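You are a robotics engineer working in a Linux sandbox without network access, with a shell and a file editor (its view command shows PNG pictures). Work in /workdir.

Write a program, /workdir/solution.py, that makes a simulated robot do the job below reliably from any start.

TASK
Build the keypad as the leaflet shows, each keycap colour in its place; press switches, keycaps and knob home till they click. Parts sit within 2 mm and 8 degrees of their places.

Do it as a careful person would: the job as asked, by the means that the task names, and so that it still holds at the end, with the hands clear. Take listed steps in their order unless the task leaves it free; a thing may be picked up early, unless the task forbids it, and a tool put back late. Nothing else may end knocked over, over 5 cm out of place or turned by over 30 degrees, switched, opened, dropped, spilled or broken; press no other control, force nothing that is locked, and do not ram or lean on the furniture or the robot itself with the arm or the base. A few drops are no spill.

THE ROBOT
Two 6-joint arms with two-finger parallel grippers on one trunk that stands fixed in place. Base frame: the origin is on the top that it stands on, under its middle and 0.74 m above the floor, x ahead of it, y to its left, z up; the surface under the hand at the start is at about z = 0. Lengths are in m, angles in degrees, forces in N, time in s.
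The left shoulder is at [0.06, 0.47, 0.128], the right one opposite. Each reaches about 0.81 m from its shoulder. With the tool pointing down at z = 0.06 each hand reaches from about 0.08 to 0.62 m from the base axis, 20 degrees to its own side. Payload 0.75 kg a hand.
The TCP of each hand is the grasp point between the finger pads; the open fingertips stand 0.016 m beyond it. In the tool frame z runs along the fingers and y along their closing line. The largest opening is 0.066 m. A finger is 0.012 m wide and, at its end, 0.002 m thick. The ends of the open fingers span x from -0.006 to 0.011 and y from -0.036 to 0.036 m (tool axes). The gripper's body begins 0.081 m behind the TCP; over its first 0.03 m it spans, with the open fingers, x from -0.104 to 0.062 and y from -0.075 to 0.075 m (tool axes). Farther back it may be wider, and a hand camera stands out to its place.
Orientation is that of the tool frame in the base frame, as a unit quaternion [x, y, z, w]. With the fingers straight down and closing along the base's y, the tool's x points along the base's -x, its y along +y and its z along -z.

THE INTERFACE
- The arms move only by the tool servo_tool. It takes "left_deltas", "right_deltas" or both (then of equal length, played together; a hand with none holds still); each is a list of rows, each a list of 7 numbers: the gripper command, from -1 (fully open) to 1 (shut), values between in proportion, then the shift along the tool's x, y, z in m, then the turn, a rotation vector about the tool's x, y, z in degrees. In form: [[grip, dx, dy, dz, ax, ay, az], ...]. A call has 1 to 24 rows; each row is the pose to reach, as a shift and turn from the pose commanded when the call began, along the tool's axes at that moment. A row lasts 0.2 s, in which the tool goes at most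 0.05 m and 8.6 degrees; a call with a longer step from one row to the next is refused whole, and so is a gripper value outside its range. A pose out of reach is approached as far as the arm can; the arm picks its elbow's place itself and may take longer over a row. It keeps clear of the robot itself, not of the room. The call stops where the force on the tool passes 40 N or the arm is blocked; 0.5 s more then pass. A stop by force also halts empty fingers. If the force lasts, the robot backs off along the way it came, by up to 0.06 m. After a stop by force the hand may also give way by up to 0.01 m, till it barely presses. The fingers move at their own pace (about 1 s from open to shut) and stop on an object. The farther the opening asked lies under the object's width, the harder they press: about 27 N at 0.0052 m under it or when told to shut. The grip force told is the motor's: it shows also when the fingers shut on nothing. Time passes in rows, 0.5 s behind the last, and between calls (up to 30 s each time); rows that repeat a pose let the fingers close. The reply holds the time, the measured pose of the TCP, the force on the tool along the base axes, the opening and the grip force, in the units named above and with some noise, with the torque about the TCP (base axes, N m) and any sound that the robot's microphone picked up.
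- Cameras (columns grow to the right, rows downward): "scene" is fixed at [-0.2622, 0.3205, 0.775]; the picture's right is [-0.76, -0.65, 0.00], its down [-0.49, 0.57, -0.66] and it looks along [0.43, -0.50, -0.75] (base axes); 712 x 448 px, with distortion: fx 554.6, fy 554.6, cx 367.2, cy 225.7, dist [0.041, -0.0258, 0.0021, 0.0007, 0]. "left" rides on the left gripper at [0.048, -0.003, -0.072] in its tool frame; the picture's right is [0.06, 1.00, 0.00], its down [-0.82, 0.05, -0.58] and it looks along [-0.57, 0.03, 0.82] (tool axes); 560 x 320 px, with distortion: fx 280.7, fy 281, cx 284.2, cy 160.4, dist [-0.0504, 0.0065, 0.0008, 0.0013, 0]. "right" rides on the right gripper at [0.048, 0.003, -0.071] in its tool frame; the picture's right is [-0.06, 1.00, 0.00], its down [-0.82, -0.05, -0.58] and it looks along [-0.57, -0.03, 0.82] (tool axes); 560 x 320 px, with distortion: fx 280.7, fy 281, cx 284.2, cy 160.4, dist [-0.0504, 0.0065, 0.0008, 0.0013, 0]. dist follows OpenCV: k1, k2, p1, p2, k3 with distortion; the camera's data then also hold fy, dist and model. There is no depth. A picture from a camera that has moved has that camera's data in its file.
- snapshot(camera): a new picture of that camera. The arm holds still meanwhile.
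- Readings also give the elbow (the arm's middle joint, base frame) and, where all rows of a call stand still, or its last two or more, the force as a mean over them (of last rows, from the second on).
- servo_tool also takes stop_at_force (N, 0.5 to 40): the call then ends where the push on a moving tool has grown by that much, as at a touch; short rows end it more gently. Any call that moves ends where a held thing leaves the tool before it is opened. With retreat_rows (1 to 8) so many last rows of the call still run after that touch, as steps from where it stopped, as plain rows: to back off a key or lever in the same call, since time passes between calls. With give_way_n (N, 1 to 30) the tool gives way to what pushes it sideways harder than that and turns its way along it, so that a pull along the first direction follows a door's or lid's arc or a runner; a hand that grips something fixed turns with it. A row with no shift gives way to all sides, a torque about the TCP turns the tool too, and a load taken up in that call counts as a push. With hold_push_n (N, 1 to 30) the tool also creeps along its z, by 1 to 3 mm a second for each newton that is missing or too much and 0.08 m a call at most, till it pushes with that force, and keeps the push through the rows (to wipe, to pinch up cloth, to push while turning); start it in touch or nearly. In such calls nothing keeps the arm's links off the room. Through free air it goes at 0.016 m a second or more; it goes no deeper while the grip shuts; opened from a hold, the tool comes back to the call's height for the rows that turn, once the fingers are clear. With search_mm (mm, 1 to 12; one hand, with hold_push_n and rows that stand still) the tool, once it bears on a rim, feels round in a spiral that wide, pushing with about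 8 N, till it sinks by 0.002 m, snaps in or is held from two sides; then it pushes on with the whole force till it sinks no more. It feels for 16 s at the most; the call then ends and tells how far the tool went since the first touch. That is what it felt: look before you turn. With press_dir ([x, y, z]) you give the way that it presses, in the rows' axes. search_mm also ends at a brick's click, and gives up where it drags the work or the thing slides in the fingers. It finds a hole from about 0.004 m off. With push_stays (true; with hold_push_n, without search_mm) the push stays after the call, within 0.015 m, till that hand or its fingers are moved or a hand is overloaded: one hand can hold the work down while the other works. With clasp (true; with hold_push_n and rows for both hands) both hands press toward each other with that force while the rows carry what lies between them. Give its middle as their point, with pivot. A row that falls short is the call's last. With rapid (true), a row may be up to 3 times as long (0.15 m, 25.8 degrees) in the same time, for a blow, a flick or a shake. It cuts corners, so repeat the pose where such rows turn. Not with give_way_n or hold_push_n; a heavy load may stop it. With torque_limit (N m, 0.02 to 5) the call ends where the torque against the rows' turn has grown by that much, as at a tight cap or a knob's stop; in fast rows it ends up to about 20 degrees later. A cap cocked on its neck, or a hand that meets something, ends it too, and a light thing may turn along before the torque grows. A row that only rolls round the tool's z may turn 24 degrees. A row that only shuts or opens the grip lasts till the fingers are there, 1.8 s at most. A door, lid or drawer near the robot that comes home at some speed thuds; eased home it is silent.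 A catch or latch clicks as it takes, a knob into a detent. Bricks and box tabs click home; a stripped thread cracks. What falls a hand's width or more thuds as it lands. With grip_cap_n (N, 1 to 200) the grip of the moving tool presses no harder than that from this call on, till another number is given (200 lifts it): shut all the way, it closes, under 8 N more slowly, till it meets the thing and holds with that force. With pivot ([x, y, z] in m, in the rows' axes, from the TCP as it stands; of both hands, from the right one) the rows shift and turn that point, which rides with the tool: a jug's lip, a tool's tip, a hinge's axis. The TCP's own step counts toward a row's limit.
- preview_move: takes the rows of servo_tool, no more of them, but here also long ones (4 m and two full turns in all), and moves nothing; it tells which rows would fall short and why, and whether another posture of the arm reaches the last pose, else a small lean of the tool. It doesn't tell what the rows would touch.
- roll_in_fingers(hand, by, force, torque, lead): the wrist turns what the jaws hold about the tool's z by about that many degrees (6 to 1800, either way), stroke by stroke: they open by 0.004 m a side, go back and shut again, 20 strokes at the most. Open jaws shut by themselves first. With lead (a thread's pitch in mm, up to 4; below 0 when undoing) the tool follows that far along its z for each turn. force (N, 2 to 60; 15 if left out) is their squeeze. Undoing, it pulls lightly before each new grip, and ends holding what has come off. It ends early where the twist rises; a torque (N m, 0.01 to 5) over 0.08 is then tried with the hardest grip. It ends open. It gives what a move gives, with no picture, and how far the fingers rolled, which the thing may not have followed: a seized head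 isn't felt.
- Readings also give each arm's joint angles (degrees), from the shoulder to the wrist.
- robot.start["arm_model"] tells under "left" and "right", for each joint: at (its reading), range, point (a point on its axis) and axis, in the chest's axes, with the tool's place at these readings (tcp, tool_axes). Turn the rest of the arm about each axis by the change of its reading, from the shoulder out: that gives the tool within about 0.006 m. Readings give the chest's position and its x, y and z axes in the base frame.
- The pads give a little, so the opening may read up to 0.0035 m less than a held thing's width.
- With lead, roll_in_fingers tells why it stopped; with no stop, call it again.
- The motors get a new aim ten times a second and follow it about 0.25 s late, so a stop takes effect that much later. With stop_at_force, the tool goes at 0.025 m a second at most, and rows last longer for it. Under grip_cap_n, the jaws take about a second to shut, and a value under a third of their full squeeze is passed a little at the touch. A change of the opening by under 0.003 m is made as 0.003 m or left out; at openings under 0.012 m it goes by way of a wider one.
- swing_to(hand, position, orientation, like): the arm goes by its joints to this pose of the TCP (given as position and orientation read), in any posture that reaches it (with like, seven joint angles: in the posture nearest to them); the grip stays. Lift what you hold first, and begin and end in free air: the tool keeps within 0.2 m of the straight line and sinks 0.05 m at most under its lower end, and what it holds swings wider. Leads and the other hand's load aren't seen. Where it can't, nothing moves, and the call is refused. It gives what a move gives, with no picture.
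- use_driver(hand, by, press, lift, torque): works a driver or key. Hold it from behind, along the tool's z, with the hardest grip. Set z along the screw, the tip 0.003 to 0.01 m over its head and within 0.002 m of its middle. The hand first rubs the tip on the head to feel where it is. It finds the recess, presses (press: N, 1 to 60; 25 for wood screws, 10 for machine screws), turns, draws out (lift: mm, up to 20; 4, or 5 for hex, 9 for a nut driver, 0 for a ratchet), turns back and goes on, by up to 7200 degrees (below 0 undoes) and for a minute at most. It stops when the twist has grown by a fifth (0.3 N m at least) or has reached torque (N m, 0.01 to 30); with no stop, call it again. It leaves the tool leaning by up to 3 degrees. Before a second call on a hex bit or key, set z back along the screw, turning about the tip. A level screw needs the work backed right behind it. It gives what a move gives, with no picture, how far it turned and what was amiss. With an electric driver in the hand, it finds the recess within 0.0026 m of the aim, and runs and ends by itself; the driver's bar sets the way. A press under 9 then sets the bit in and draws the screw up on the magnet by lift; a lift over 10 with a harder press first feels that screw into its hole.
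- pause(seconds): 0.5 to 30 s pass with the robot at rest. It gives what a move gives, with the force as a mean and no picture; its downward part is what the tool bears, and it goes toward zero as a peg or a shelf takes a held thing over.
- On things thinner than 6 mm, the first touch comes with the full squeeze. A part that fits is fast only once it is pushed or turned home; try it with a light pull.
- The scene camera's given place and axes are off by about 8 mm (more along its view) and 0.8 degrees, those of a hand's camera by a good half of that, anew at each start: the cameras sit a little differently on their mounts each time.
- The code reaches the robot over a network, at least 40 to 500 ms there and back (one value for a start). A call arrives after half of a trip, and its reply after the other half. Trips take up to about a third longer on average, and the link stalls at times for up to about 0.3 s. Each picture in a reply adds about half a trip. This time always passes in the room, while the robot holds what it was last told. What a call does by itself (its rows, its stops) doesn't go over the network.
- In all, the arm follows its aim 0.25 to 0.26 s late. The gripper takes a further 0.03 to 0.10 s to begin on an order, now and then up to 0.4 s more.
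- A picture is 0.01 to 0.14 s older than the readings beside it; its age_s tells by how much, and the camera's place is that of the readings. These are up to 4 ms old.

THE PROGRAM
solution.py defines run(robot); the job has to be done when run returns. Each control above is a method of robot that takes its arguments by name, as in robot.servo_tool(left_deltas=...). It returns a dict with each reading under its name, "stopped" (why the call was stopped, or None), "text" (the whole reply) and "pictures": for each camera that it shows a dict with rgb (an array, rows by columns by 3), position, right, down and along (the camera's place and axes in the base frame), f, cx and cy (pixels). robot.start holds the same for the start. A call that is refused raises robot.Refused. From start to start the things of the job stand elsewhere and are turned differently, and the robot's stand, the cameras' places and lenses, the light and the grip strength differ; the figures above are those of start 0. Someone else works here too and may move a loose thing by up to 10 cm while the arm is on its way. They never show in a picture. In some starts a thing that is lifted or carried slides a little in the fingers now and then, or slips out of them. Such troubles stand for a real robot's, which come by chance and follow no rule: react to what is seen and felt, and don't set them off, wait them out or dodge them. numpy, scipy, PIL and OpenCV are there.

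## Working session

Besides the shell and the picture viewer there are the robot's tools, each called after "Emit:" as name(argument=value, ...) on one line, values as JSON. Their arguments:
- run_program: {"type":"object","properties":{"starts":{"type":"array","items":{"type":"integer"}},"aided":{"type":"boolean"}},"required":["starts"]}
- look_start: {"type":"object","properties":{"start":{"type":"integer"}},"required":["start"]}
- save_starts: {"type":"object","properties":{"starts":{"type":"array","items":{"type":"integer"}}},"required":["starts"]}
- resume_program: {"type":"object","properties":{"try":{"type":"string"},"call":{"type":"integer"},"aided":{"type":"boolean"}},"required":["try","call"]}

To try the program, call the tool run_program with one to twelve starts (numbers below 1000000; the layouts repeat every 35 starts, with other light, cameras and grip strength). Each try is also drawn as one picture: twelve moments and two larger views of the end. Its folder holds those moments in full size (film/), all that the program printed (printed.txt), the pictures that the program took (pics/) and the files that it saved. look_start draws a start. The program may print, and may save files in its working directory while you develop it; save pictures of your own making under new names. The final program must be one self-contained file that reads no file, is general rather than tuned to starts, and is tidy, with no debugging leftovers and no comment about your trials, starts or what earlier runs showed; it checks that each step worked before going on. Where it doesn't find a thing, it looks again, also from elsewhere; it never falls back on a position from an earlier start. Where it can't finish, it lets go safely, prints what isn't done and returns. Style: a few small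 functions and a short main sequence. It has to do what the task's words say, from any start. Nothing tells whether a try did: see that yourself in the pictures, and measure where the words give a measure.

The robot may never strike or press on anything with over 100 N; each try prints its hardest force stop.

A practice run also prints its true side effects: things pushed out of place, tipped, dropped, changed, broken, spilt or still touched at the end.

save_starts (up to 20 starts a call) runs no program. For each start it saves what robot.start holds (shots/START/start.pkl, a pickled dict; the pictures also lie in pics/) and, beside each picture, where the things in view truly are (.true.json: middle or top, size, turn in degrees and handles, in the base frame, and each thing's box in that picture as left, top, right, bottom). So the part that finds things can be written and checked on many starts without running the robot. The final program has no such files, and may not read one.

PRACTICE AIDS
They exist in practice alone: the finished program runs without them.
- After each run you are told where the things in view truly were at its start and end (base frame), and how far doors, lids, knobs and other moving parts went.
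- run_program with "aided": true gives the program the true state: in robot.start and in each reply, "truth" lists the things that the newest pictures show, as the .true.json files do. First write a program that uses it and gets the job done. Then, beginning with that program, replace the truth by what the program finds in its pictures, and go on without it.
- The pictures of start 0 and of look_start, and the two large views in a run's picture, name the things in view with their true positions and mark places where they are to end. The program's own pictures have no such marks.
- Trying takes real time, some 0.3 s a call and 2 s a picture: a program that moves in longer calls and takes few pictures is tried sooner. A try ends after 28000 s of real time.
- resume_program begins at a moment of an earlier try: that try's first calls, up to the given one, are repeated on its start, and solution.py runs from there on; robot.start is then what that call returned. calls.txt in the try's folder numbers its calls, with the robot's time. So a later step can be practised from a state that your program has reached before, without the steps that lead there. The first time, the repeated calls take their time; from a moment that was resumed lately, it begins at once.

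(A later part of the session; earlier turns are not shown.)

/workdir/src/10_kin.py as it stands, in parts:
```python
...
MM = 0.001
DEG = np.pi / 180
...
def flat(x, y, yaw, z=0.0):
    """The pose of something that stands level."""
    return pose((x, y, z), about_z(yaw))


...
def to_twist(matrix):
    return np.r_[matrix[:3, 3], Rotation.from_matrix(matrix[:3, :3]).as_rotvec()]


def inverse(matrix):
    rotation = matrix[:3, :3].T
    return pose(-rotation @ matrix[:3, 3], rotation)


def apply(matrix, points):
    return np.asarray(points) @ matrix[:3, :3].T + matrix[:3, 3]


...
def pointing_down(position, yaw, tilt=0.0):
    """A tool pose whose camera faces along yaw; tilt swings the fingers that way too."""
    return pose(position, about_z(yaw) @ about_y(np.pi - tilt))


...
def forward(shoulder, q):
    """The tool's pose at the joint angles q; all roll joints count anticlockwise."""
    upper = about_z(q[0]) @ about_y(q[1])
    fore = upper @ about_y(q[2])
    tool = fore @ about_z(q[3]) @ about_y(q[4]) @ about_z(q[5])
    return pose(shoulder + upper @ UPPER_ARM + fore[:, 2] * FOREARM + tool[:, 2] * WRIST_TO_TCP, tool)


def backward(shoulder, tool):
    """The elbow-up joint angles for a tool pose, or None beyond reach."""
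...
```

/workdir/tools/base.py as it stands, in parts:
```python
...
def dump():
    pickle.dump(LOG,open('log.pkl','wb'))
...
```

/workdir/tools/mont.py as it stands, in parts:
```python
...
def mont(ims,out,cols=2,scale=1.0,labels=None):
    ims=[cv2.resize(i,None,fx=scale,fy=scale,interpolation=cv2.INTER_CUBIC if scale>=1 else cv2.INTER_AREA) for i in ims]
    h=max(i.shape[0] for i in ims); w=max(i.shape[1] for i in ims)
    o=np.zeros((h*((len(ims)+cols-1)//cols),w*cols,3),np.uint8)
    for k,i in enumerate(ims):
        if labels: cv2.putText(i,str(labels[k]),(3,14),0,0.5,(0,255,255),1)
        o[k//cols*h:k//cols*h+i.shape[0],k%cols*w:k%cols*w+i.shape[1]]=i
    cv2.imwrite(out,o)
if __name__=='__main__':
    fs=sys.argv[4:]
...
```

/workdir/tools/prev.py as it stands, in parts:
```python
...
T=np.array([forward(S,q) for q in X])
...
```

View /workdir/out/m.png

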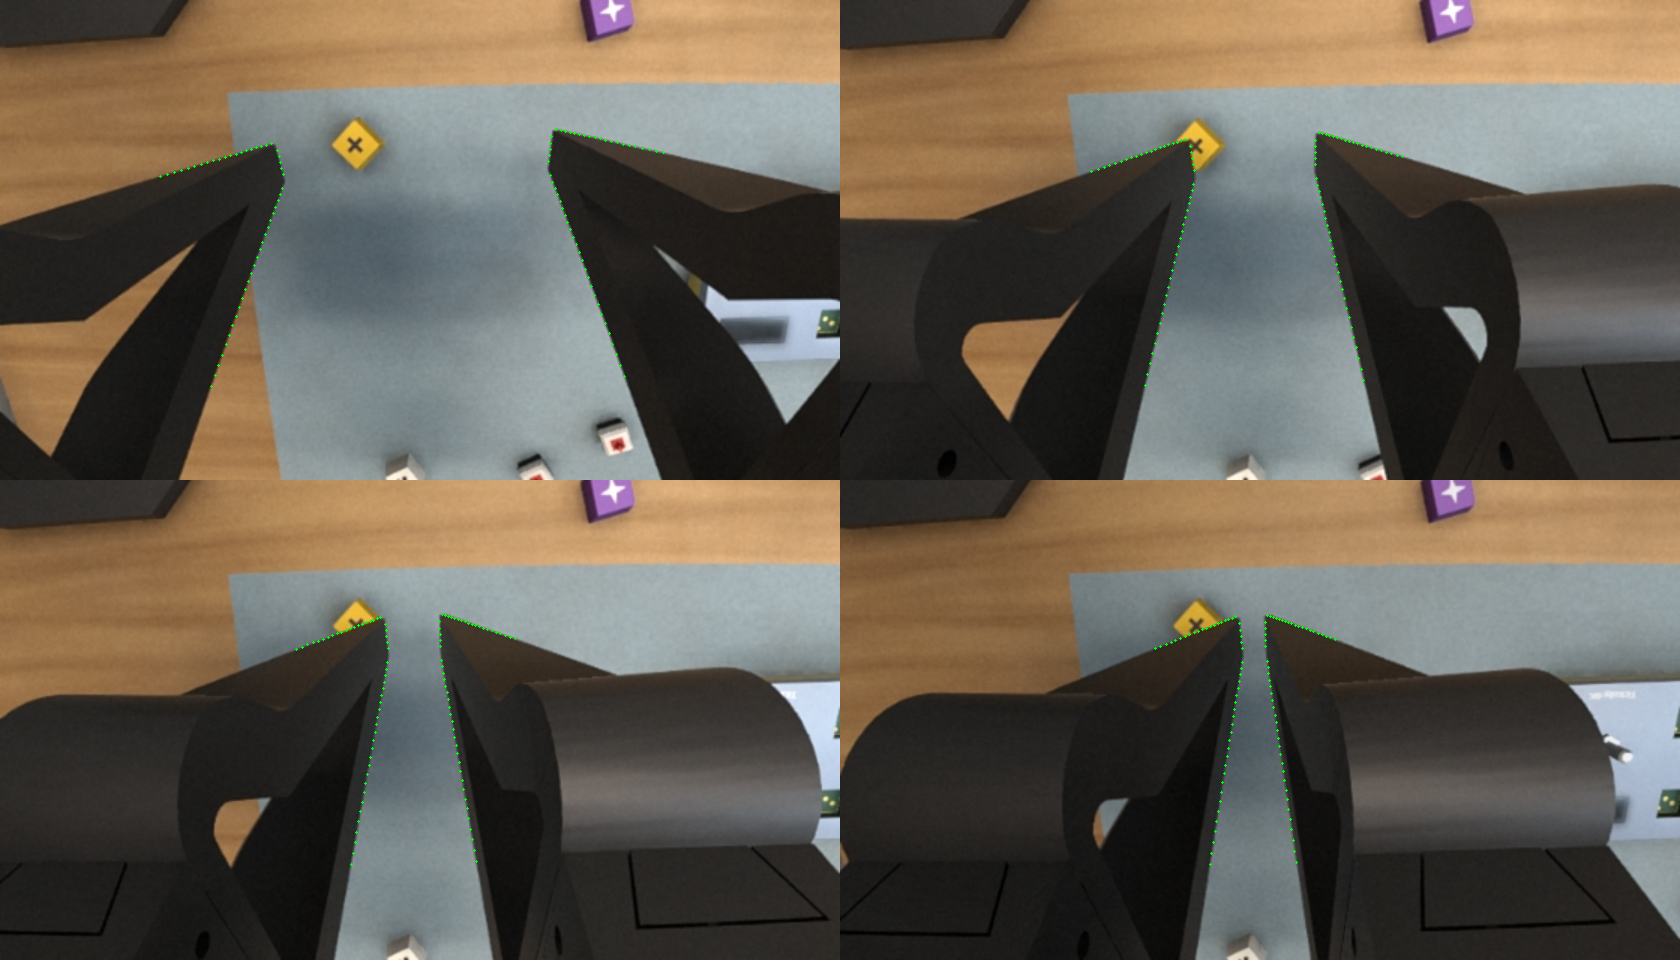

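```bash
cd /workdir; cat > tools/plot.py <<'E'
import cv2,numpy as np
COL=[(200,90,0),(0,0,220),(0,150,0),(160,0,160),(0,140,200),(90,90,90)]
def scat(x,y,c=None,size=(560,480),eq=False,title='',r=2):
    x=np.asarray(x,float);y=np.asarray(y,float); c=np.zeros(len(x),int) if c is None else c
    im=np.full((size[1],size[0],3),255,np.uint8); lo=np.array([x.min(),y.min()]); hi=np.array([x.max(),y.max()]); s=(np.array(size)-60)/np.maximum(hi-lo,1e-9)
    if eq: s[:]=s.min()
    f=lambda a,b:(int(45+(a-lo[0])*s[0]),int(size[1]-30-(b-lo[1])*s[1]))
    for k in(0,1):
        st=10**np.floor(np.log10(max(hi[k]-lo[k],1e-9)/4)); st*=[m for m in(1,2,5,10) if (hi[k]-lo[k])/(st*m)<10][0]
        for v in np.arange(np.ceil(lo[k]/st),np.floor(hi[k]/st)+1)*st:
            a,b=(f(v,lo[1]),f(v,hi[1])) if k==0 else (f(lo[0],v),f(hi[0],v)); cv2.line(im,a,b,(215,215,215)); cv2.putText(im,'%g'%round(v,5),(a[0]-12,a[1]+16) if k==0 else (2,a[1]+4),0,.38,(0,0,0))
    for a,b,k in zip(x,y,c): cv2.circle(im,f(a,b),r,COL[int(k)%6],-1)
    cv2.putText(im,title,(50,14),0,.5,(0,0,0)); return im
E
sed -i '/^import matplotlib/,$d' tools/prev.py; cat >> tools/prev.py <<'E'
import sys; sys.path.insert(0,'tools')
from plot import scat; from mont import mont
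P=T[:,:3,3]; W=P-T[:,:3,2]*.2; B=P-T[:,:3,2]*.1
d=np.degrees(X)
ims=[scat(p[:,0],p[:,1],Y,eq=True,title=t) for p,t in((P,'tcp'),(B,'body'),(W,'wrist'))]
k=K==1
ims+=[scat(d[k,1],d[k,2],Y[k],title='q2,q3'),scat(np.linalg.norm((B-S)[k,:2],axis=1),d[k,5],Y[k],title='r body,q6'),scat(np.linalg.norm(B[K==0,:2],axis=1),B[K==0,2],Y[K==0],title='mast r,z')]
mont(ims,'out/m.png',3)
pickle.dump((X,Y,K,T),open('out/prevXY.pkl','wb'))
E
python tools/prev.py
```

```text
(no output)
```

View /workdir/out/m.png

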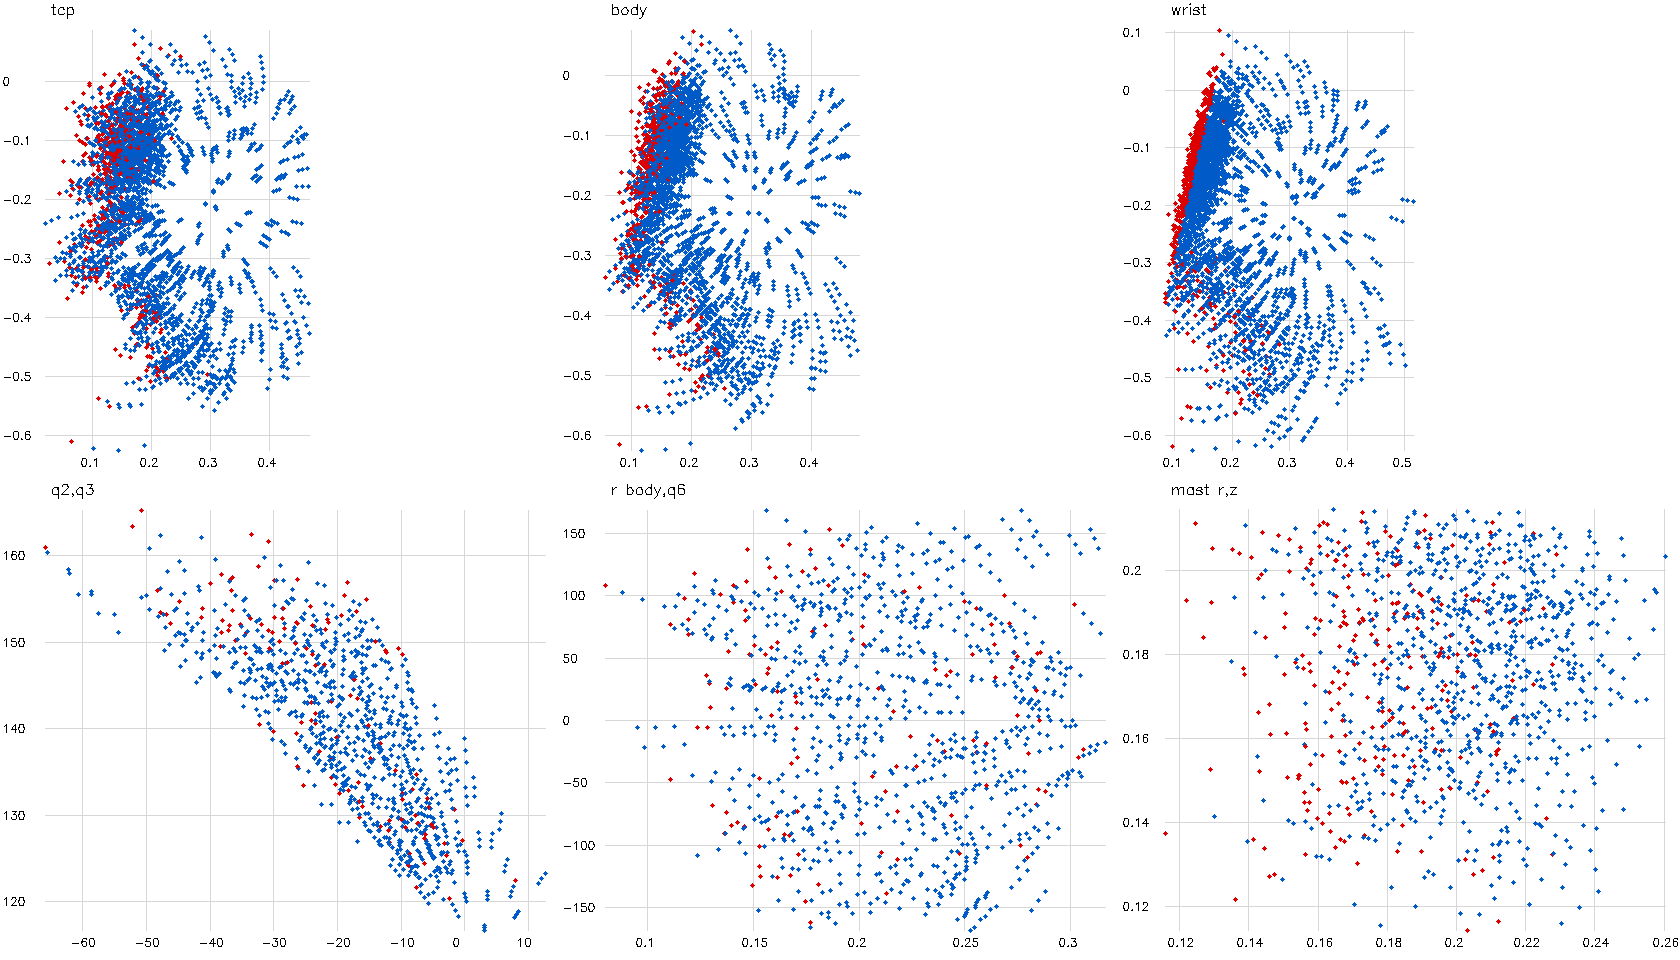

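```bash
cd /workdir; cat > tools/prev2.py <<'E'
import pickle,numpy as np,sys
exec(open('src/10_kin.py').read())
sys.path.insert(0,'tools')
from plot import scat; from mont import mont
X,Y,K,T=pickle.load(open('out/prevXY.pkl','rb')); d=np.degrees(X); S=np.array([.06,-.47,.128])
k=d[:,0]>65
ims=[scat(d[k,0],d[k,j],Y[k],title='q1,q%d'%(j+1)) for j in(1,2,3)]
k=d[:,0]<72
P=T[:,:3,3]; B=P-T[:,:3,2]*.1;W=P-T[:,:3,2]*.2
ims+=[scat(np.linalg.norm((B-S)[k,:2],axis=1),d[k,5],Y[k],title='r body,q6'),scat(np.linalg.norm((B-S)[k,:2],axis=1),B[k,2],Y[k],title='r body,z'),scat(B[k,0],B[k,1],Y[k],eq=True)]
mont(ims,'out/m.png',3)
st=pickle.load(open('shots/2/start.pkl','rb')); print({k:v for k,v in st['arm_model'].items()} if 0 else [ (j['range']) for j in st['arm_model']['right']['joints']] if 'joints' in st['arm_model']['right'] else st['arm_model']['right'])
E
python tools/prev2.py
```

```text
{'at': [9.33, -19.4, 0.0, 89.1, 0.03, 110.74, 9.29], 'range': [[-175.0, 175.0], [-104.0, 70.0], [0.0, 0.0], [2.0, 178.0], [-175.0, 175.0], [-105.0, 126.0], [-175.0, 175.0]], 'point': [[0.06, -0.47, -0.048], [0.06, -0.47, 0.0], [0.06, -0.47, 0.0], [0.0171, -0.4771, 0.3028], [0.2022, -0.4467, 0.3722], [0.2947, -0.4315, 0.4069], [0.2939, -0.4315, 0.3022]], 'axis': [[0.0, 0.0, 1.0], [-0.1621, 0.9868, 0.0], [0.0, 0.0, 0.0], [-0.1621, 0.9868, 0.0], [0.9255, 0.152, 0.347], [-0.1622, 0.9868, 0.0004], [-0.0076, -0.0008, -1.0]], 'slides': [False, False, False, False, False, False, False], 'tcp': [0.2933, -0.4316, 0.2072], 'tool_axes': [[-1.0, 0.0, 0.0068], [0.0, 1.0, -0.0008], [-0.0068, -0.0008, -1.0]]}
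```

View /workdir/out/m.png

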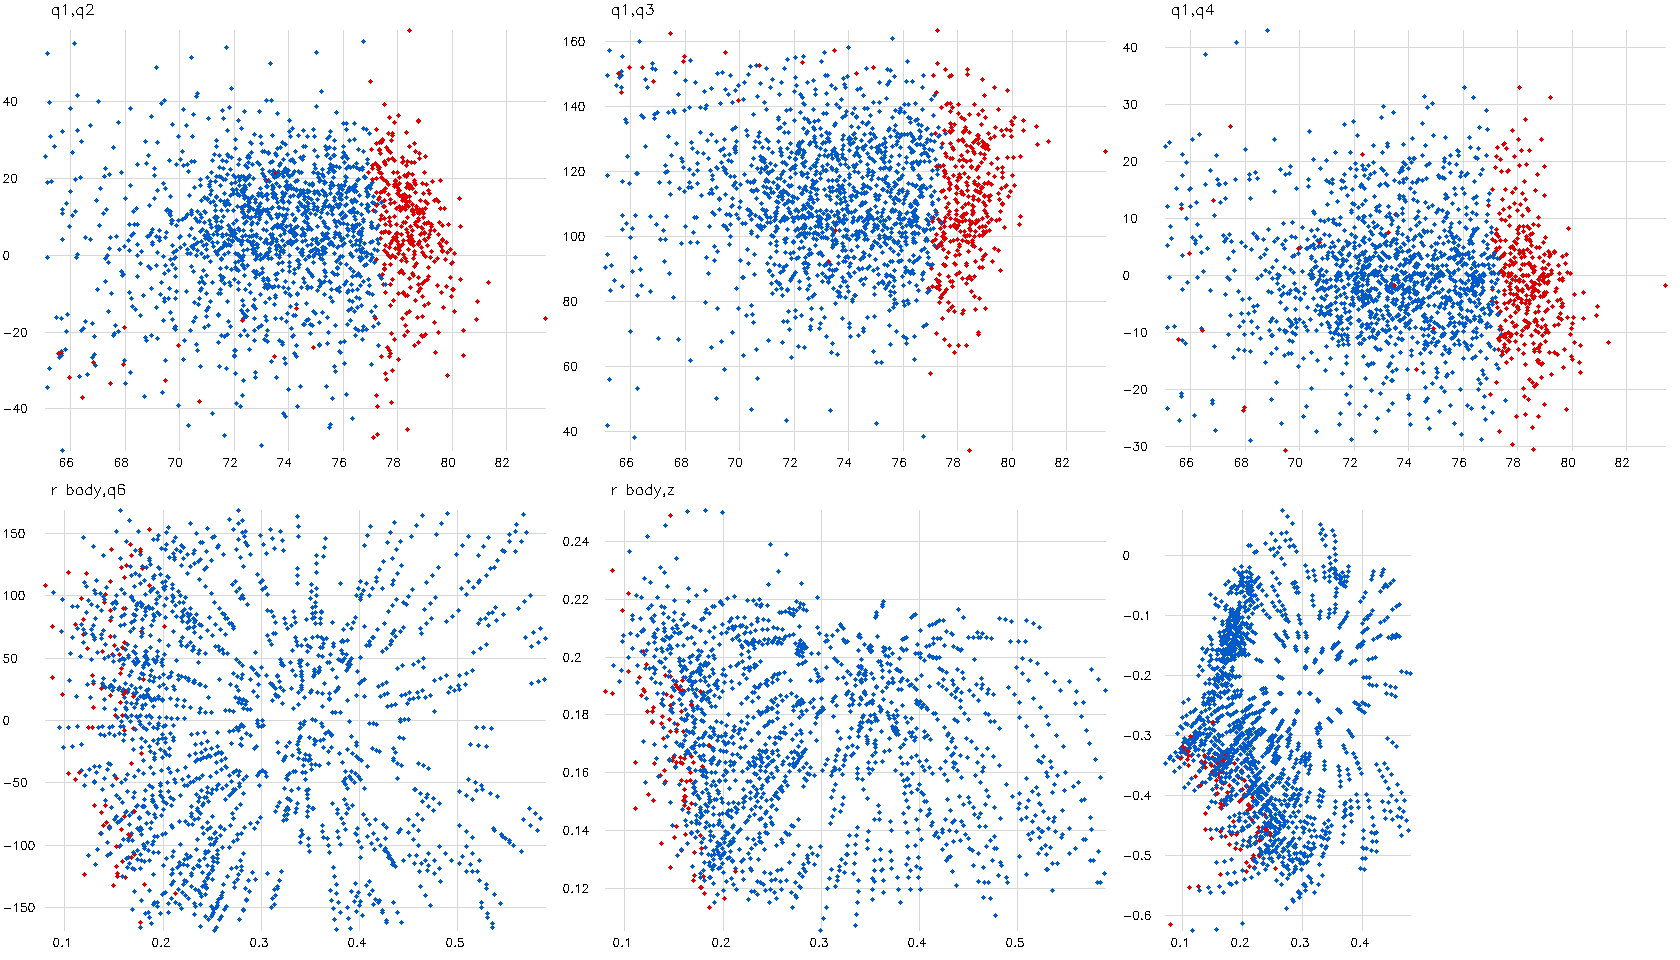

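```bash
cd /workdir; python - <<'E'
import pickle,numpy as np
for r in ('004_start1','005_start1','006_start2'):
    L=pickle.load(open(f'runs/{r}/log.pkl','rb'))
    print(r,max(x['right_joint angles'][0] for n,k,x in L if 'right_joint angles' in x),max(x['left_joint angles'][0] for n,k,x in L if 'left_joint angles' in x))
    for n,k,x in L:
        if 'body' in x.get('text',''): print(n,x['right_joint angles'],x['right_position'],x['text'][:300])
E
cat src/10_kin.py > solution.py; cat >> solution.py <<'E'
def run(robot):
    for side,sg in(('right',-1),('left',1)):
        S=np.array([.06,.47*sg,.128]); hub=pointing_down((.3,.22*sg,.1),-.8*sg)
        robot.swing_to(hand='left',position=[.36,.47,.25],orientation=[0,1,0,0])
        robot.swing_to(hand='right',position=[.40,-.40,.25],orientation=[0,1,0,0])
        r=robot.swing_to(hand=side,position=hub[:3,3].tolist(),orientation=Rotation.from_matrix(hub[:3,:3]).as_quat().tolist())
        q0=backward(S,hub)
        for a in (70,75,78,80,85,90,95,100,105,110,120,-30,-60,-75,-80,-90):
            q=q0.copy(); q[0]=-sg*a*DEG; q[1]-=.1; q[2]+=.15
            w=to_twist(inverse(hub)@forward(S,q))
            print(side,a,forward(S,q)[:3,3].round(3),robot.preview_move(**{side+'_deltas':[[-1.,*w[:3].tolist(),*np.degrees(w[3:]).tolist()]]})['text'])
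        for a in (80,90,100,110):
            q=q0.copy(); q[0]=-sg*a*DEG; q[1]-=.1; q[2]+=.15; t=forward(S,q)
            try:
                r=robot.swing_to(hand=side,position=t[:3,3].tolist(),orientation=Rotation.from_matrix(t[:3,:3]).as_quat().tolist()); print(a,r[side+'_joint angles'],r['text'][:150]); robot.snapshot(camera='scene')
            except robot.Refused as e: print(a,e)
        robot.swing_to(hand=side,position=hub[:3,3].tolist(),orientation=Rotation.from_matrix(hub[:3,:3]).as_quat().tolist())
E
```

```text
004_start1 69.5 0.1
005_start1 76.8 0.1
servo_tool [76.3, -14.8, 0.0, 136.0, -26.4, 56.7, -89.6] [0.192, -0.2408, 0.0933] time_s: 24.1
left_position: [0.3968, 0.4698, 0.2478]
left_orientation: [0.002, 1.0, 0.001, -0.004]
left_wrist_force: [0.3, -0.6, -0.8]
left_torque: [0.01, 0.02, 0.02]
left_gripper_width: 0.0659
left_finger_force: 0.2
left_joint angles: [0.1, -4.0, 0.0, 90.9, -0.1, 93.5, -0.2]
left_elbow: [0.0979, 0.
servo_tool [76.8, 9.3, 0.0, 110.6, 3.1, 63.5, 15.1] [0.1318, -0.1219, 0.0656] time_s: 138.5
left_position: [0.3968, 0.4698, 0.248]
left_orientation: [0.002, 1.0, 0.001, -0.003]
left_wrist_force: [0.2, -0.5, -0.4]
left_torque: [-0.02, 0.03, 0.01]
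left_gripper_width: 0.0659
left_finger_force: 0.0
left_joint angles: [0.1, -4.0, 0.0, 90.9, -0.1, 93.5, -0.2]
left_elbow: [0.0979, 0
servo_tool [76.8, 9.2, 0.0, 110.7, 3.1, 63.5, 15.1] [0.1317, -0.1222, 0.0655] time_s: 140.2
left_position: [0.3968, 0.4698, 0.248]
left_orientation: [0.002, 1.0, 0.001, -0.003]
left_wrist_force: [0.3, 0.1, 0.3]
left_torque: [-0.02, 0.03, -0.01]
left_gripper_width: 0.0659
left_finger_force: 0.1
left_joint angles: [0.1, -4.0, 0.0, 90.9, -0.1, 93.5, -0.2]
left_elbow: [0.0979, 0.
006_start2 72.9 0.0Traceback (most recent call last):
  File "<stdin>", line 6, in <module>
KeyError: 'right_joint angles'
```

Emit:
run_program(starts=[0], aided=true)

```text
start 0: the program ran to its end; ended at 26 s after 48 calls; force stops 0; side effects: none; picture: runs/008_start0/film.png
truly, at the start (base frame, m): keypad case middle [0.204, 0.176, 0.016], turned -168.0 degrees; key switch middle [0.192, -0.215, 0.008], turned -46.0 degrees; red keycap middle [0.264, -0.404, 0.005], turned 129.0 degrees; key switch middle [0.106, -0.096, 0.008], turned -104.0 degrees; yellow keycap middle [0.029, -0.323, 0.005], turned -45.0 degrees; key switch middle [0.236, 0.025, 0.008], turned 14.0 degrees; green keycap middle [0.107, -0.322, 0.005], turned -168.0 degrees; key switch middle [0.263, -0.258, 0.008], turned 113.0 degrees; blue keycap middle [0.187, -0.147, 0.005], turned -125.0 degrees; key switch middle [0.193, -0.094, 0.008], turned -43.0 degrees; white keycap middle [0.336, -0.213, 0.005], turned 56.0 degrees; key switch middle [0.252, -0.072, 0.008], turned -30.0 degrees; purple keycap middle [0.232, -0.114, 0.005], turned 154.0 degrees; volume knob middle [0.221, -0.353, 0.008], turned 14.0 degrees; keypad leaflet middle [0.504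, -0.097, 0.133], turned -87.0 degrees; brass thumb nut middle [0.345, 0.27, 0.007], turned -90.0 degrees
truly, at the end (base frame, m): keypad case middle [0.204, 0.176, 0.016], turned -168.0 degrees; key switch middle [0.192, -0.215, 0.008], turned -46.0 degrees; red keycap middle [0.264, -0.404, 0.005], turned 129.0 degrees; key switch middle [0.106, -0.096, 0.008], turned -104.0 degrees; yellow keycap middle [0.029, -0.323, 0.005], turned -45.0 degrees; key switch middle [0.236, 0.025, 0.008], turned 14.0 degrees; green keycap middle [0.107, -0.322, 0.005], turned -168.0 degrees; key switch middle [0.263, -0.258, 0.008], turned 113.0 degrees; blue keycap middle [0.187, -0.147, 0.005], turned -125.0 degrees; key switch middle [0.193, -0.094, 0.008], turned -43.0 degrees; white keycap middle [0.336, -0.213, 0.005], turned 56.0 degrees; key switch middle [0.252, -0.072, 0.008], turned -30.0 degrees; purple keycap middle [0.232, -0.114, 0.005], turned 154.0 degrees; volume knob middle [0.221, -0.353, 0.008], turned 14.0 degrees; black sleeve middle [0.288, 0.28, 0.01], turned 90.0 degrees; brass thumb nut middle [0.345, 0.27, 0.007], turned -90.0 degrees
6 0.171 0.093] left hand would fall short: row 1 (row 1: the arm would meet the robot's body; short by 0.045 m and 8.0 degrees; no clear posture reaches the last pose from here; it does with the tool turned by [-1.0, 15.0, 1.0] degrees about the base axes)
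left 90 [0.06  0.17  0.093] left hand would fall short: row 1 (row 1: the arm would meet the robot's body; short by 0.071 m and 12.0 degrees; no clear posture reaches the last pose from here; it does with the tool turned by [0.0, 30.0, 2.0] degrees about the base axes)
left 95 [0.034 0.171 0.093] left hand would fall short: row 1 (row 1: the arm would meet the robot's body; short by 0.096 m and 17.0 degrees; no clear posture reaches the last pose from here)
left 100 [0.008 0.175 0.093] left hand would fall short: row 1 (row 1: the arm would meet the robot's body; short by 0.12 m and 21.0 degrees; no clear posture reaches the last pose from here)
left 105 [-0.018  0.18   0.093] left hand would fall short: row 1 (row 1: the arm would meet the robot's body; short by 0.144 m and 26.0 degrees; no clear posture reaches the last pose from here)
left 110 [-0.043  0.188  0.093] left hand would fall short: row 1 (row 1: the arm would meet the robot's body; short by 0.168 m and 31.0 degrees; no clear posture reaches the last pose from here)
left 120 [-0.09   0.21   0.093] left hand would fall short: row 1 (row 1: the arm would meet the robot's body; short by 0.211 m and 40.0 degrees; no clear posture reaches the last pose from here)
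left -30 [0.32  0.62  0.093] every row is in reach
left -60 [0.21  0.73  0.093] every row is in reach
left -75 [0.138 0.76  0.093] left hand would fall short: row 1 (row 1: the arm would meet the robot's body; short by 0.075 m and 16.0 degrees; no clear posture reaches the last pose from here; it does with the tool turned by [4.0, 14.0, -1.0] degrees about the base axes)
left -80 [0.112 0.765 0.093] left hand would fall short: row 1 (row 1: the arm would meet the robot's body; short by 0.109 m and 24.0 degrees; no clear posture reaches the last pose from here; it does with the tool turned by [5.0, 30.0, -1.0] degrees about the base axes)
left -90 [0.06  0.77  0.093] left hand would fall short: row 1 (row 1: the arm would meet the robot's body; short by 0.331 m and 75.0 degrees; no clear posture reaches the last pose from here)
80 it found no way there; nothing moved
90 it found no way there; nothing moved
100 it found no way there; nothing moved
110 it found no way there; nothing moved
```

```bash
cd /workdir; cut -c1-250 runs/008_start0/printed.txt | sed 's/hand would fall short: row 1 (row 1: the arm would meet the robot.s body;/BODY/'
```

```text
right 70 [ 0.163 -0.188  0.093] every row is in reach
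right 75 [ 0.138 -0.18   0.093] every row is in reach
right 78 [ 0.122 -0.177  0.093] right BODY short by 0.007 m and 1.0 degrees; no clear posture reaches the last pose from here; it does with the tool turned by [-8.0, 13.0, -1.0] deg
right 80 [ 0.112 -0.175  0.093] right BODY short by 0.018 m and 3.0 degrees; no clear posture reaches the last pose from here; it does with the tool turned by [-9.0, 12.0, -1.0] deg
right 85 [ 0.086 -0.171  0.093] right BODY short by 0.043 m and 8.0 degrees; no clear posture reaches the last pose from here; it does with the tool turned by [1.0, 15.0, -1.0] degr
right 90 [ 0.06  -0.17   0.093] right BODY short by 0.069 m and 12.0 degrees; no clear posture reaches the last pose from here; it does with the tool turned by [0.0, 30.0, -2.0] deg
right 95 [ 0.034 -0.171  0.093] right BODY short by 0.094 m and 17.0 degrees; no clear posture reaches the last pose from here)
right 100 [ 0.008 -0.175  0.093] right BODY short by 0.12 m and 21.0 degrees; no clear posture reaches the last pose from here)
right 105 [-0.018 -0.18   0.093] right BODY short by 0.144 m and 26.0 degrees; no clear posture reaches the last pose from here)
right 110 [-0.043 -0.188  0.093] right BODY short by 0.168 m and 31.0 degrees; no clear posture reaches the last pose from here)
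right 120 [-0.09  -0.21   0.093] right BODY short by 0.211 m and 40.0 degrees; no clear posture reaches the last pose from here)
right -30 [ 0.32  -0.62   0.093] every row is in reach
right -60 [ 0.21  -0.73   0.093] every row is in reach
right -75 [ 0.138 -0.76   0.093] right BODY short by 0.073 m and 16.0 degrees; no clear posture reaches the last pose from here; it does with the tool turned by [-4.0, 14.0, 1.0] de
right -80 [ 0.112 -0.765  0.093] right BODY short by 0.11 m and 24.0 degrees; no clear posture reaches the last pose from here; it does with the tool turned by [-5.0, 30.0, 1.0] deg
right -90 [ 0.06  -0.77   0.093] right BODY short by 0.325 m and 74.0 degrees; no clear posture reaches the last pose from here)
80 it found no way there; nothing moved
90 it found no way there; nothing moved
100 it found no way there; nothing moved
110 it found no way there; nothing moved
left 70 [0.163 0.188 0.093] every row is in reach
left 75 [0.138 0.18  0.093] every row is in reach
left 78 [0.122 0.177 0.093] left BODY short by 0.007 m and 1.0 degrees; no clear posture reaches the last pose from here; it does with the tool turned by [-3.0, 15.0, 1.0] degrees a
left 80 [0.112 0.175 0.093] left BODY short by 0.018 m and 3.0 degrees; no clear posture reaches the last pose from here; it does with the tool turned by [-3.0, 15.0, 1.0] degrees a
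left 85 [0.086 0.171 0.093] left BODY short by 0.045 m and 8.0 degrees; no clear posture reaches the last pose from here; it does with the tool turned by [-1.0, 15.0, 1.0] degrees a
left 90 [0.06  0.17  0.093] left BODY short by 0.071 m and 12.0 degrees; no clear posture reaches the last pose from here; it does with the tool turned by [0.0, 30.0, 2.0] degrees a
left 95 [0.034 0.171 0.093] left BODY short by 0.096 m and 17.0 degrees; no clear posture reaches the last pose from here)
left 100 [0.008 0.175 0.093] left BODY short by 0.12 m and 21.0 degrees; no clear posture reaches the last pose from here)
left 105 [-0.018  0.18   0.093] left BODY short by 0.144 m and 26.0 degrees; no clear posture reaches the last pose from here)
left 110 [-0.043  0.188  0.093] left BODY short by 0.168 m and 31.0 degrees; no clear posture reaches the last pose from here)
left 120 [-0.09   0.21   0.093] left BODY short by 0.211 m and 40.0 degrees; no clear posture reaches the last pose from here)
left -30 [0.32  0.62  0.093] every row is in reach
left -60 [0.21  0.73  0.093] every row is in reach
left -75 [0.138 0.76  0.093] left BODY short by 0.075 m and 16.0 degrees; no clear posture reaches the last pose from here; it does with the tool turned by [4.0, 14.0, -1.0] degrees
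left -80 [0.112 0.765 0.093] left BODY short by 0.109 m and 24.0 degrees; no clear posture reaches the last pose from here; it does with the tool turned by [5.0, 30.0, -1.0] degrees
left -90 [0.06  0.77  0.093] left BODY short by 0.331 m and 75.0 degrees; no clear posture reaches the last pose from here)
80 it found no way there; nothing moved
90 it found no way there; nothing moved
100 it found no way there; nothing moved
110 it found no way there; nothing moved
```

View /workdir/runs/008_start0/film.png

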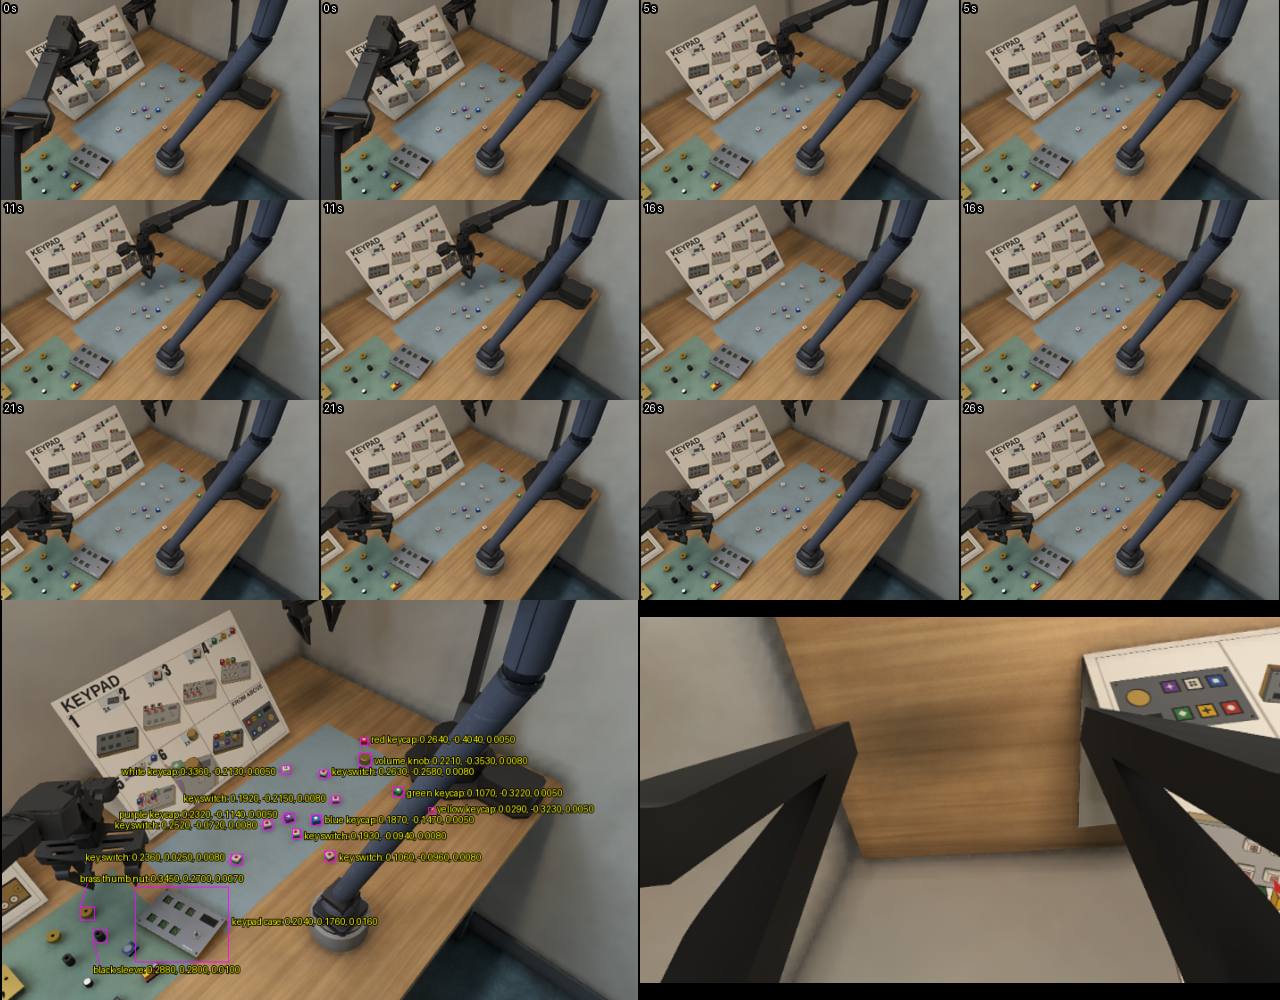

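```bash
cd /workdir; cat > tools/need.py <<'E'
import pickle,numpy as np,sys,json,glob
exec(open('src/10_kin.py').read())
def things(s):
    out={}
    for f in glob.glob(f'shots/{s}/pics/*.true.json'):
        for t in json.load(open(f))['things']: out[(t['name'],tuple(t['centre']))]=t
    return list(out.values())
def need(p,yaws,side):
    sg=-1 if side=='right' else 1; S=np.array([.06,.47*sg,.128])
    for t in range(0,70,2):
        for y in yaws:
            ok=True
            for h in (0,.04):
                q=backward(S,pointing_down(np.add(p,(0,0,h)),y,t*DEG))
                if q is None or -sg*q[0]>75.5*DEG or q[2]<25*DEG: ok=False
            if ok: return t
    return 99
if __name__=='__main__':
  for s in range(35):
    T=things(s); o=[]; c=''
    for t in T:
        if t['name']=='keypad case':
            M=flat(*t['centre'][:2],t['yaw']*DEG); P=apply(M,np.array([[x,y,40] for y in(20,-20) for x in(-46,-21,4)]+[[43,-10,40]])*MM)
            ys=t['yaw']*DEG+np.arange(4)*np.pi/2
            c=f"{t['centre'][:2]} {t['yaw']:5.0f} R{[need(p,ys,'right') for p in P]} L{[need(p,ys,'left') for p in P]}"
        elif t['name'] in('key switch','volume knob') or 'keycap' in t['name']:
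            ys=t['yaw']*DEG+(np.arange(4)*np.pi/2 if 'knob' not in t['name'] else np.arange(24)*np.pi/12)
            o.append(min(need((*t['centre'][:2],.018),ys,sd) for sd in('right','left')))
    print(s,c.replace(', 99',',-').replace('99','-'),len(o),sorted(v for v in o if v))
E
python tools/need.py
```

```text
0 [0.204, 0.176]  -168 R[28, 24, 20, 40, 36, 30, 48] L[0, 0, 0, 0, 0, 0, 0] 13 [16, 24]
1 [0.198, -0.243]  -177 R[0, 0, 0, 0, 0, 0, 0] L[54, 52,-, 40, 38,-,-] 13 [8, 18, 22, 24, 38]
2 [0.276, -0.111]   -88 R[0, 0, 0, 0, 0, 0, 0] L[2, 8, 16, 0, 4, 12, 24] 13 [2, 2, 32]
3 [0.288, -0.032]   -32 R[0, 0, 0, 0, 0, 0, 0] L[0, 0, 0, 0, 0, 0, 4] 13 [10, 26]
4 [0.245, -0.143]  -174 R[0, 0, 0, 0, 0, 0, 0] L[26, 24, 24, 16, 14, 12, 32] 13 [2, 2]
5 [0.25, -0.167]    83 R[0, 0, 0, 0, 0, 0, 0] L[38, 30, 22, 44, 36, 28, 16] 13 [2, 2, 8]
6 [0.374, 0.036]   178 R[8, 4, 0, 20, 14, 10, 2] L[0, 0, 0, 0, 0, 0, 0] 13 [6]
7 [0.23, -0.033]    24 R[0, 0, 0, 0, 0, 0, 0] L[4, 0, 0, 2, 0, 0, 0] 12 [14, 14, 16]
8 [0.27, -0.119]    11 R[0, 0, 0, 0, 0, 0, 0] L[6, 6, 8, 18, 18, 20, 18] 13 [18]
9 [0.172, -0.239]    81 R[0, 0, 0, 0, 0, 0, 0] L[-,-,-, 64, 54, 44, 34] 13 [34]
10 [0.276, -0.117]    20 R[0, 0, 0, 0, 0, 0, 0] L[8, 8, 8, 20, 18, 18, 16] 13 [8]
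11 [0.337, -0.03]   -98 R[0, 0, 0, 0, 0, 0, 0] L[0, 0, 2, 0, 0, 0, 8] 13 []
12 [0.404, -0.307]   102 R[0, 0, 0, 0, 0, 0, 0] L[-,-,-,-,-,-,-] 13 []
13 [0.215, -0.334]   -36 R[0, 0, 0, 0, 0, 0, 0] L[-,-,-,-,-,-,-] 13 [24]
14 [0.203, -0.093]   -88 R[0, 0, 0, 0, 0, 0, 0] L[0, 0, 4, 4, 6, 32, 30] 13 [20, 24, 26]
15 [0.388, -0.211]    96 R[0, 0, 0, 0, 0, 0, 0] L[-, 66, 54,-,-, 62, 44] 13 [10, 16]
16 [0.372, -0.15]   142 R[0, 0, 0, 0, 0, 0, 0] L[58, 48, 40, 48, 40, 32, 22] 13 [8]
17 [0.25, -0.077]   120 R[0, 0, 0, 0, 0, 0, 0] L[14, 8, 0, 12, 6, 0, 0] 13 [2, 4, 4, 18, 18]
18 [0.301, -0.055]    - R[0, 0, 0, 0, 0, 0, 0] L[12, 4, 0, 14, 8, 0, 0] 13 []
19 [0.288, -0.123]    84 R[0, 0, 0, 0, 0, 0, 0] L[28, 20, 14, 34, 28, 20, 8] 13 [2, 4]
20 [0.216, -0.04]   109 R[0, 0, 0, 0, 0, 0, 0] L[0, 0, 0, 0, 0, 0, 0] 13 [12, 14, 24]
21 [0.311, 0.009]   -92 R[4, 0, 0, 0, 0, 0, 0] L[0, 0, 0, 0, 0, 0, 0] 12 [4, 14, 18]
22 [0.161, 0.005]  -161 R[0, 0, 6, 0, 6, 14, 24] L[0, 0, 8, 0, 0, 8, 20] 12 [10, 20]
23 [0.149, -0.255]   -19 R[4, 0, 0, 6, 0, 0, 0] L[-, 68, 48,-,-,-,-] 13 [4, 18]
24 [0.289, -0.065]   179 R[0, 0, 0, 0, 0, 0, 0] L[14, 10, 6, 2, 0, 0, 0] 13 [6]
25 [0.065, -0.159]    -2 R[40, 32, 24, 36, 28, 20, 10] L[-,-,-,-,-,-,-] 13 [8, 34]
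26 [0.307, -0.191]   -81 R[0, 0, 0, 0, 0, 0, 0] L[26, 32, 40, 22, 30, 36, 50] 13 []
27 [0.323, -0.204]   -13 R[0, 0, 0, 0, 0, 0, 0] L[36, 42, 48, 48, 56, 66,-] 13 [4, 8]
28 [0.179, 0.04]   156 R[0, 0, 6, 0, 0, 4, 16] L[0, 0, 4, 0, 0, 0, 8] 13 []
29 [0.037, -0.291]  -110 R[14, 14, 14, 26, 26, 28, 26] L[-,-,-,-,-,-,-] 13 [6]
30 [0.167, -0.322]   -29 R[0, 0, 0, 0, 0, 0, 0] L[-,-,-,-,-,-,-] 13 [34]
31 [0.281, -0.107]  -127 R[0, 0, 0, 0, 0, 0, 0] L[10, 14, 20, 0, 4, 8, 26] 13 [20]
32 [0.134, -0.007]  -119 R[4, 6, 8, 16, 18, 20, 20] L[2, 8, 16, 14, 20, 28, 36] 13 []
33 [0.143, -0.233]    26 R[12, 4, 0, 2, 0, 0, 0] L[-,-,-,-,-,-,-] 13 []
34 [0.328, -0.227]   -90 R[0, 0, 0, 0, 0, 0, 0] L[42, 52, 62, 36, 44, 54,-] 13 []
```

```bash
cd /workdir; cat tools/cal4.py; python tools/cal4.py 2>&1 | tail -40; python - <<'E'
import pickle
st=pickle.load(open('shots/2/start.pkl','rb')); print(st.keys()); print({k:v for k,v in st['pictures']['right'].items() if k!='rgb'}); print(st['text'][:1500])
E
```

```text
import sys; sys.path.insert(0,'tools')
from v0 import *; from kin import *; from mont import mont
from scipy.optimize import least_squares
np.set_printoptions(suppress=True,linewidth=200,precision=3)
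S=shots('006_start2','right'); st=pickle.load(open('shots/2/start.pkl','rb')); K=Kin(st,'right')
MO=np.linalg.inv(T(K.R0,K.tcp))@camT(st['pictures']['right'])
mx=np.percentile([p['rgb'].max(2) for p,_,_ in S[13:]],85,axis=0); mask=cv2.dilate((mx<85).astype(np.float32),np.ones((7,7)))
case=rect(0,0,132,78,20)+sum([rect(x,y,14.2,14.2,20) for x in(-46,-21,4) for y in (-20,20)],[])
P,D,G=samples(case,.003)
obs=[];Wc=T(rz(-88),[.276,-.111,0])
for p,r,tt in S[:3]+S[13:25]:
    M=np.linalg.inv(camT(p))@Wc
    F=max([fit(p,m,P,D,mask) for m in coarse(p,M,P,D,mask)],key=lambda f:f[1]*f[2])
    t=camT(p)@np.linalg.inv(MO); q=K.ik(t[:3,3],t[:3,:3],qof(r,'right'))
    print(round(F[1],2),F[2],end='; ')
    if F[1]>.75 and F[2]>100: obs.append((p,q,F[0]))
def grav(q):
    p,R,J,A,P=K.fk(q); pts=[(P[1]+P[2])/2,(P[2]+P[4])/2,P[4]+R[:,2]*.08]; m=[.8,.7,.8]; first=[1,3,5]
    return np.array([sum(m[k]*np.cross(pts[k]-P[i],[0,0,-9.8])@A[i] for k in range(3) if i<=first[k]) for i in range(6)])
Gv=[grav(o[1]) for o in obs]
def cam(x,q,g):
    f=K.fk(q+np.radians(x[:6]+x[12:18]*g)); return T(f[1],f[0])@MO@expT(np.r_[x[6:9]*1e-3,np.radians(x[9:12])])
def res(x,use):
    Wc=T(rz(-88+x[20]),[.276+x[18]*1e-3,-.111+x[19]*1e-3,x[21]*1e-3]); o=[]
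    for ob,g in zip(obs,Gv):
        e=np.linalg.inv(Wc)@cam(x,ob[1],g*use)@ob[2]; o.append(np.r_[e[:3,3]*1e3,Rot.from_matrix(e[:3,:3]).as_rotvec(degrees=True)*2])
    return np.r_[np.ravel(o),x[:6]*.1,x[6:9]*.05,x[9:12]*.4,x[12:18]*.1,x[18:22]*[.7,.7,.7,.1]]
for use in(0,1):
    s=least_squares(res,np.zeros(22),args=(use,),loss='soft_l1',f_scale=.3); x=s.x
    print('\noff',x[:6],'\nmount',x[6:12],'\ncomp',x[12:18],'\ncase',x[18:]); e=res(x,use)[:len(obs)*6].reshape(-1,6); print(e.std(0))
print(e)
CW=[]
for p,r,tt in S:
    t=camT(p)@np.linalg.inv(MO); q=K.ik(t[:3,3],t[:3,:3],qof(r,'right')); CW.append(cam(x,q,grav(q)))
pickle.dump((CW,MO@expT(np.r_[x[6:9]*1e-3,np.radians(x[9:12])]),mask,obs,x),open('out/cal4.pkl','wb'))
# rectified plate
ims=[]
for p,q,M in [obs[i] for i in(1,2,5,7,9,len(obs)-1)]:
    g=np.stack([*np.meshgrid(np.arange(-72,72,.2),np.arange(48,-48,-.2)),np.full((480,720),20)],-1).reshape(-1,3)*1e-3
    u=proj(p,tr(M,g)).reshape(480,720,2).astype(np.float32); ims.append(cv2.remap(p['rgb'][:,:,::-1].copy(),u[...,0],u[...,1],cv2.INTER_CUBIC))
mont(ims,'out/m.png',2,1)
0.43 88; 0.41 75; 0.96 260; 0.88 217; 0.77 223; 0.87 246; 0.85 197; 0.85 214; 0.76 244; 0.91 226; 0.91 229; 0.76 191; 0.76 200; 0.83 228; 1.0 223; 
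off [ 0.93  -0.013 -0.04  -1.967 -0.368 -0.126] 
mount [ 3.572  6.363 -5.658 -0.234 -0.184 -0.189] 
comp [-0. -0.  0.  0.  0.  0.] 
case [-0.195 -0.817  0.421 -1.111]
[0.241 0.225 0.558 0.952 0.459 0.248]

off [ 0.992  0.376  0.868 -2.046 -0.173  0.061] 
mount [ 3.683  6.045 -4.847 -0.149 -0.163 -0.16 ] 
comp [-0.    -0.043 -0.388 -0.045  0.691 -0.002] 
case [ 0.04  -0.006  0.316 -1.644]
[0.184 0.225 0.548 0.983 0.399 0.262]
[[ 0.176  0.07  -0.487 -0.776 -0.311  0.146]
 [-0.08   0.092  0.382 -0.242  0.2   -0.104]
 [ 0.013 -0.156 -0.117 -1.041  0.047  0.139]
 [-0.047  0.046  0.097  1.662  0.34  -0.04 ]
 [ 0.196 -0.04   0.37  -1.598  0.323  0.637]
 [-0.174 -0.212 -0.773 -0.208  0.277 -0.047]
 [ 0.138  0.509 -0.532  2.002 -0.062 -0.087]
 [-0.098  0.093 -0.816  0.312  0.301 -0.225]
 [-0.284 -0.073  0.367  0.322  0.167 -0.05 ]
 [-0.357 -0.06   0.273 -0.531 -0.529  0.388]
 [ 0.048  0.426  0.554  0.14  -0.227 -0.363]
 [ 0.103 -0.069 -1.192  0.879 -1.098  0.249]
 [ 0.288 -0.34   0.28  -0.426  0.025 -0.201]]
dict_keys(['stopped', 'text', 'time_s', 'left_position', 'left_orientation', 'left_wrist_force', 'left_torque', 'left_gripper_width', 'left_finger_force', 'left_joint angles', 'left_elbow', 'right_position', 'right_orientation', 'right_wrist_force', 'right_torque', 'right_gripper_width', 'right_finger_force', 'right_joint angles', 'right_elbow', 'chest position', 'chest axes', 'pictures', 'arm_model'])
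{'position': array([ 0.2465, -0.4293,  0.4074]), 'right': array([ 0.0579,  0.9983, -0.0014]), 'down': array([ 0.8204, -0.0467,  0.5699]), 'along': array([ 0.5688, -0.0341, -0.8217]), 'f': 280.7, 'cx': 284.2, 'cy': 160.4, 'fy': 281.0, 'dist': array([-0.0504,  0.0065,  0.0008,  0.0013,  0.    ]), 'model': 'radial', 'age_s': 0.026}
time_s: 0.0
left_position: [0.3955, 0.4704, 0.204]
left_orientation: [0.001, 1.0, -0.001, -0.006]
left_wrist_force: [-0.4, 0.1, -0.2]
left_torque: [0.0, -0.01, 0.02]
left_gripper_width: 0.0659
left_finger_force: 0.0
left_joint angles: [-0.1, -3.8, 0.0, 99.1, 0.1, 85.4, -0.2]
left_elbow: [0.0989, 0.4699, 0.4311]
right_position: [0.2933, -0.4315, 0.3353]
right_orientation: [0.0, 1.0, 0.0, -0.003]
right_wrist_force: [-1.0, -0.1, -0.3]
right_torque: [0.05, -0.05, -0.02]
right_gripper_width: 0.0659
right_finger_force: 0.1
right_joint angles: [9.3, -19.4, 0.0, 89.1, 0.0, 110.7, 9.3]
right_elbow: [0.0169, -0.4769, 0.431]
chest position: [-0.0, 0.0001, 0.128]
chest axes: [[1.0, 0.0004, 0.0], [-0.0004, 1.0, 0.0], [0.0, 0.0, 1.0]]
```

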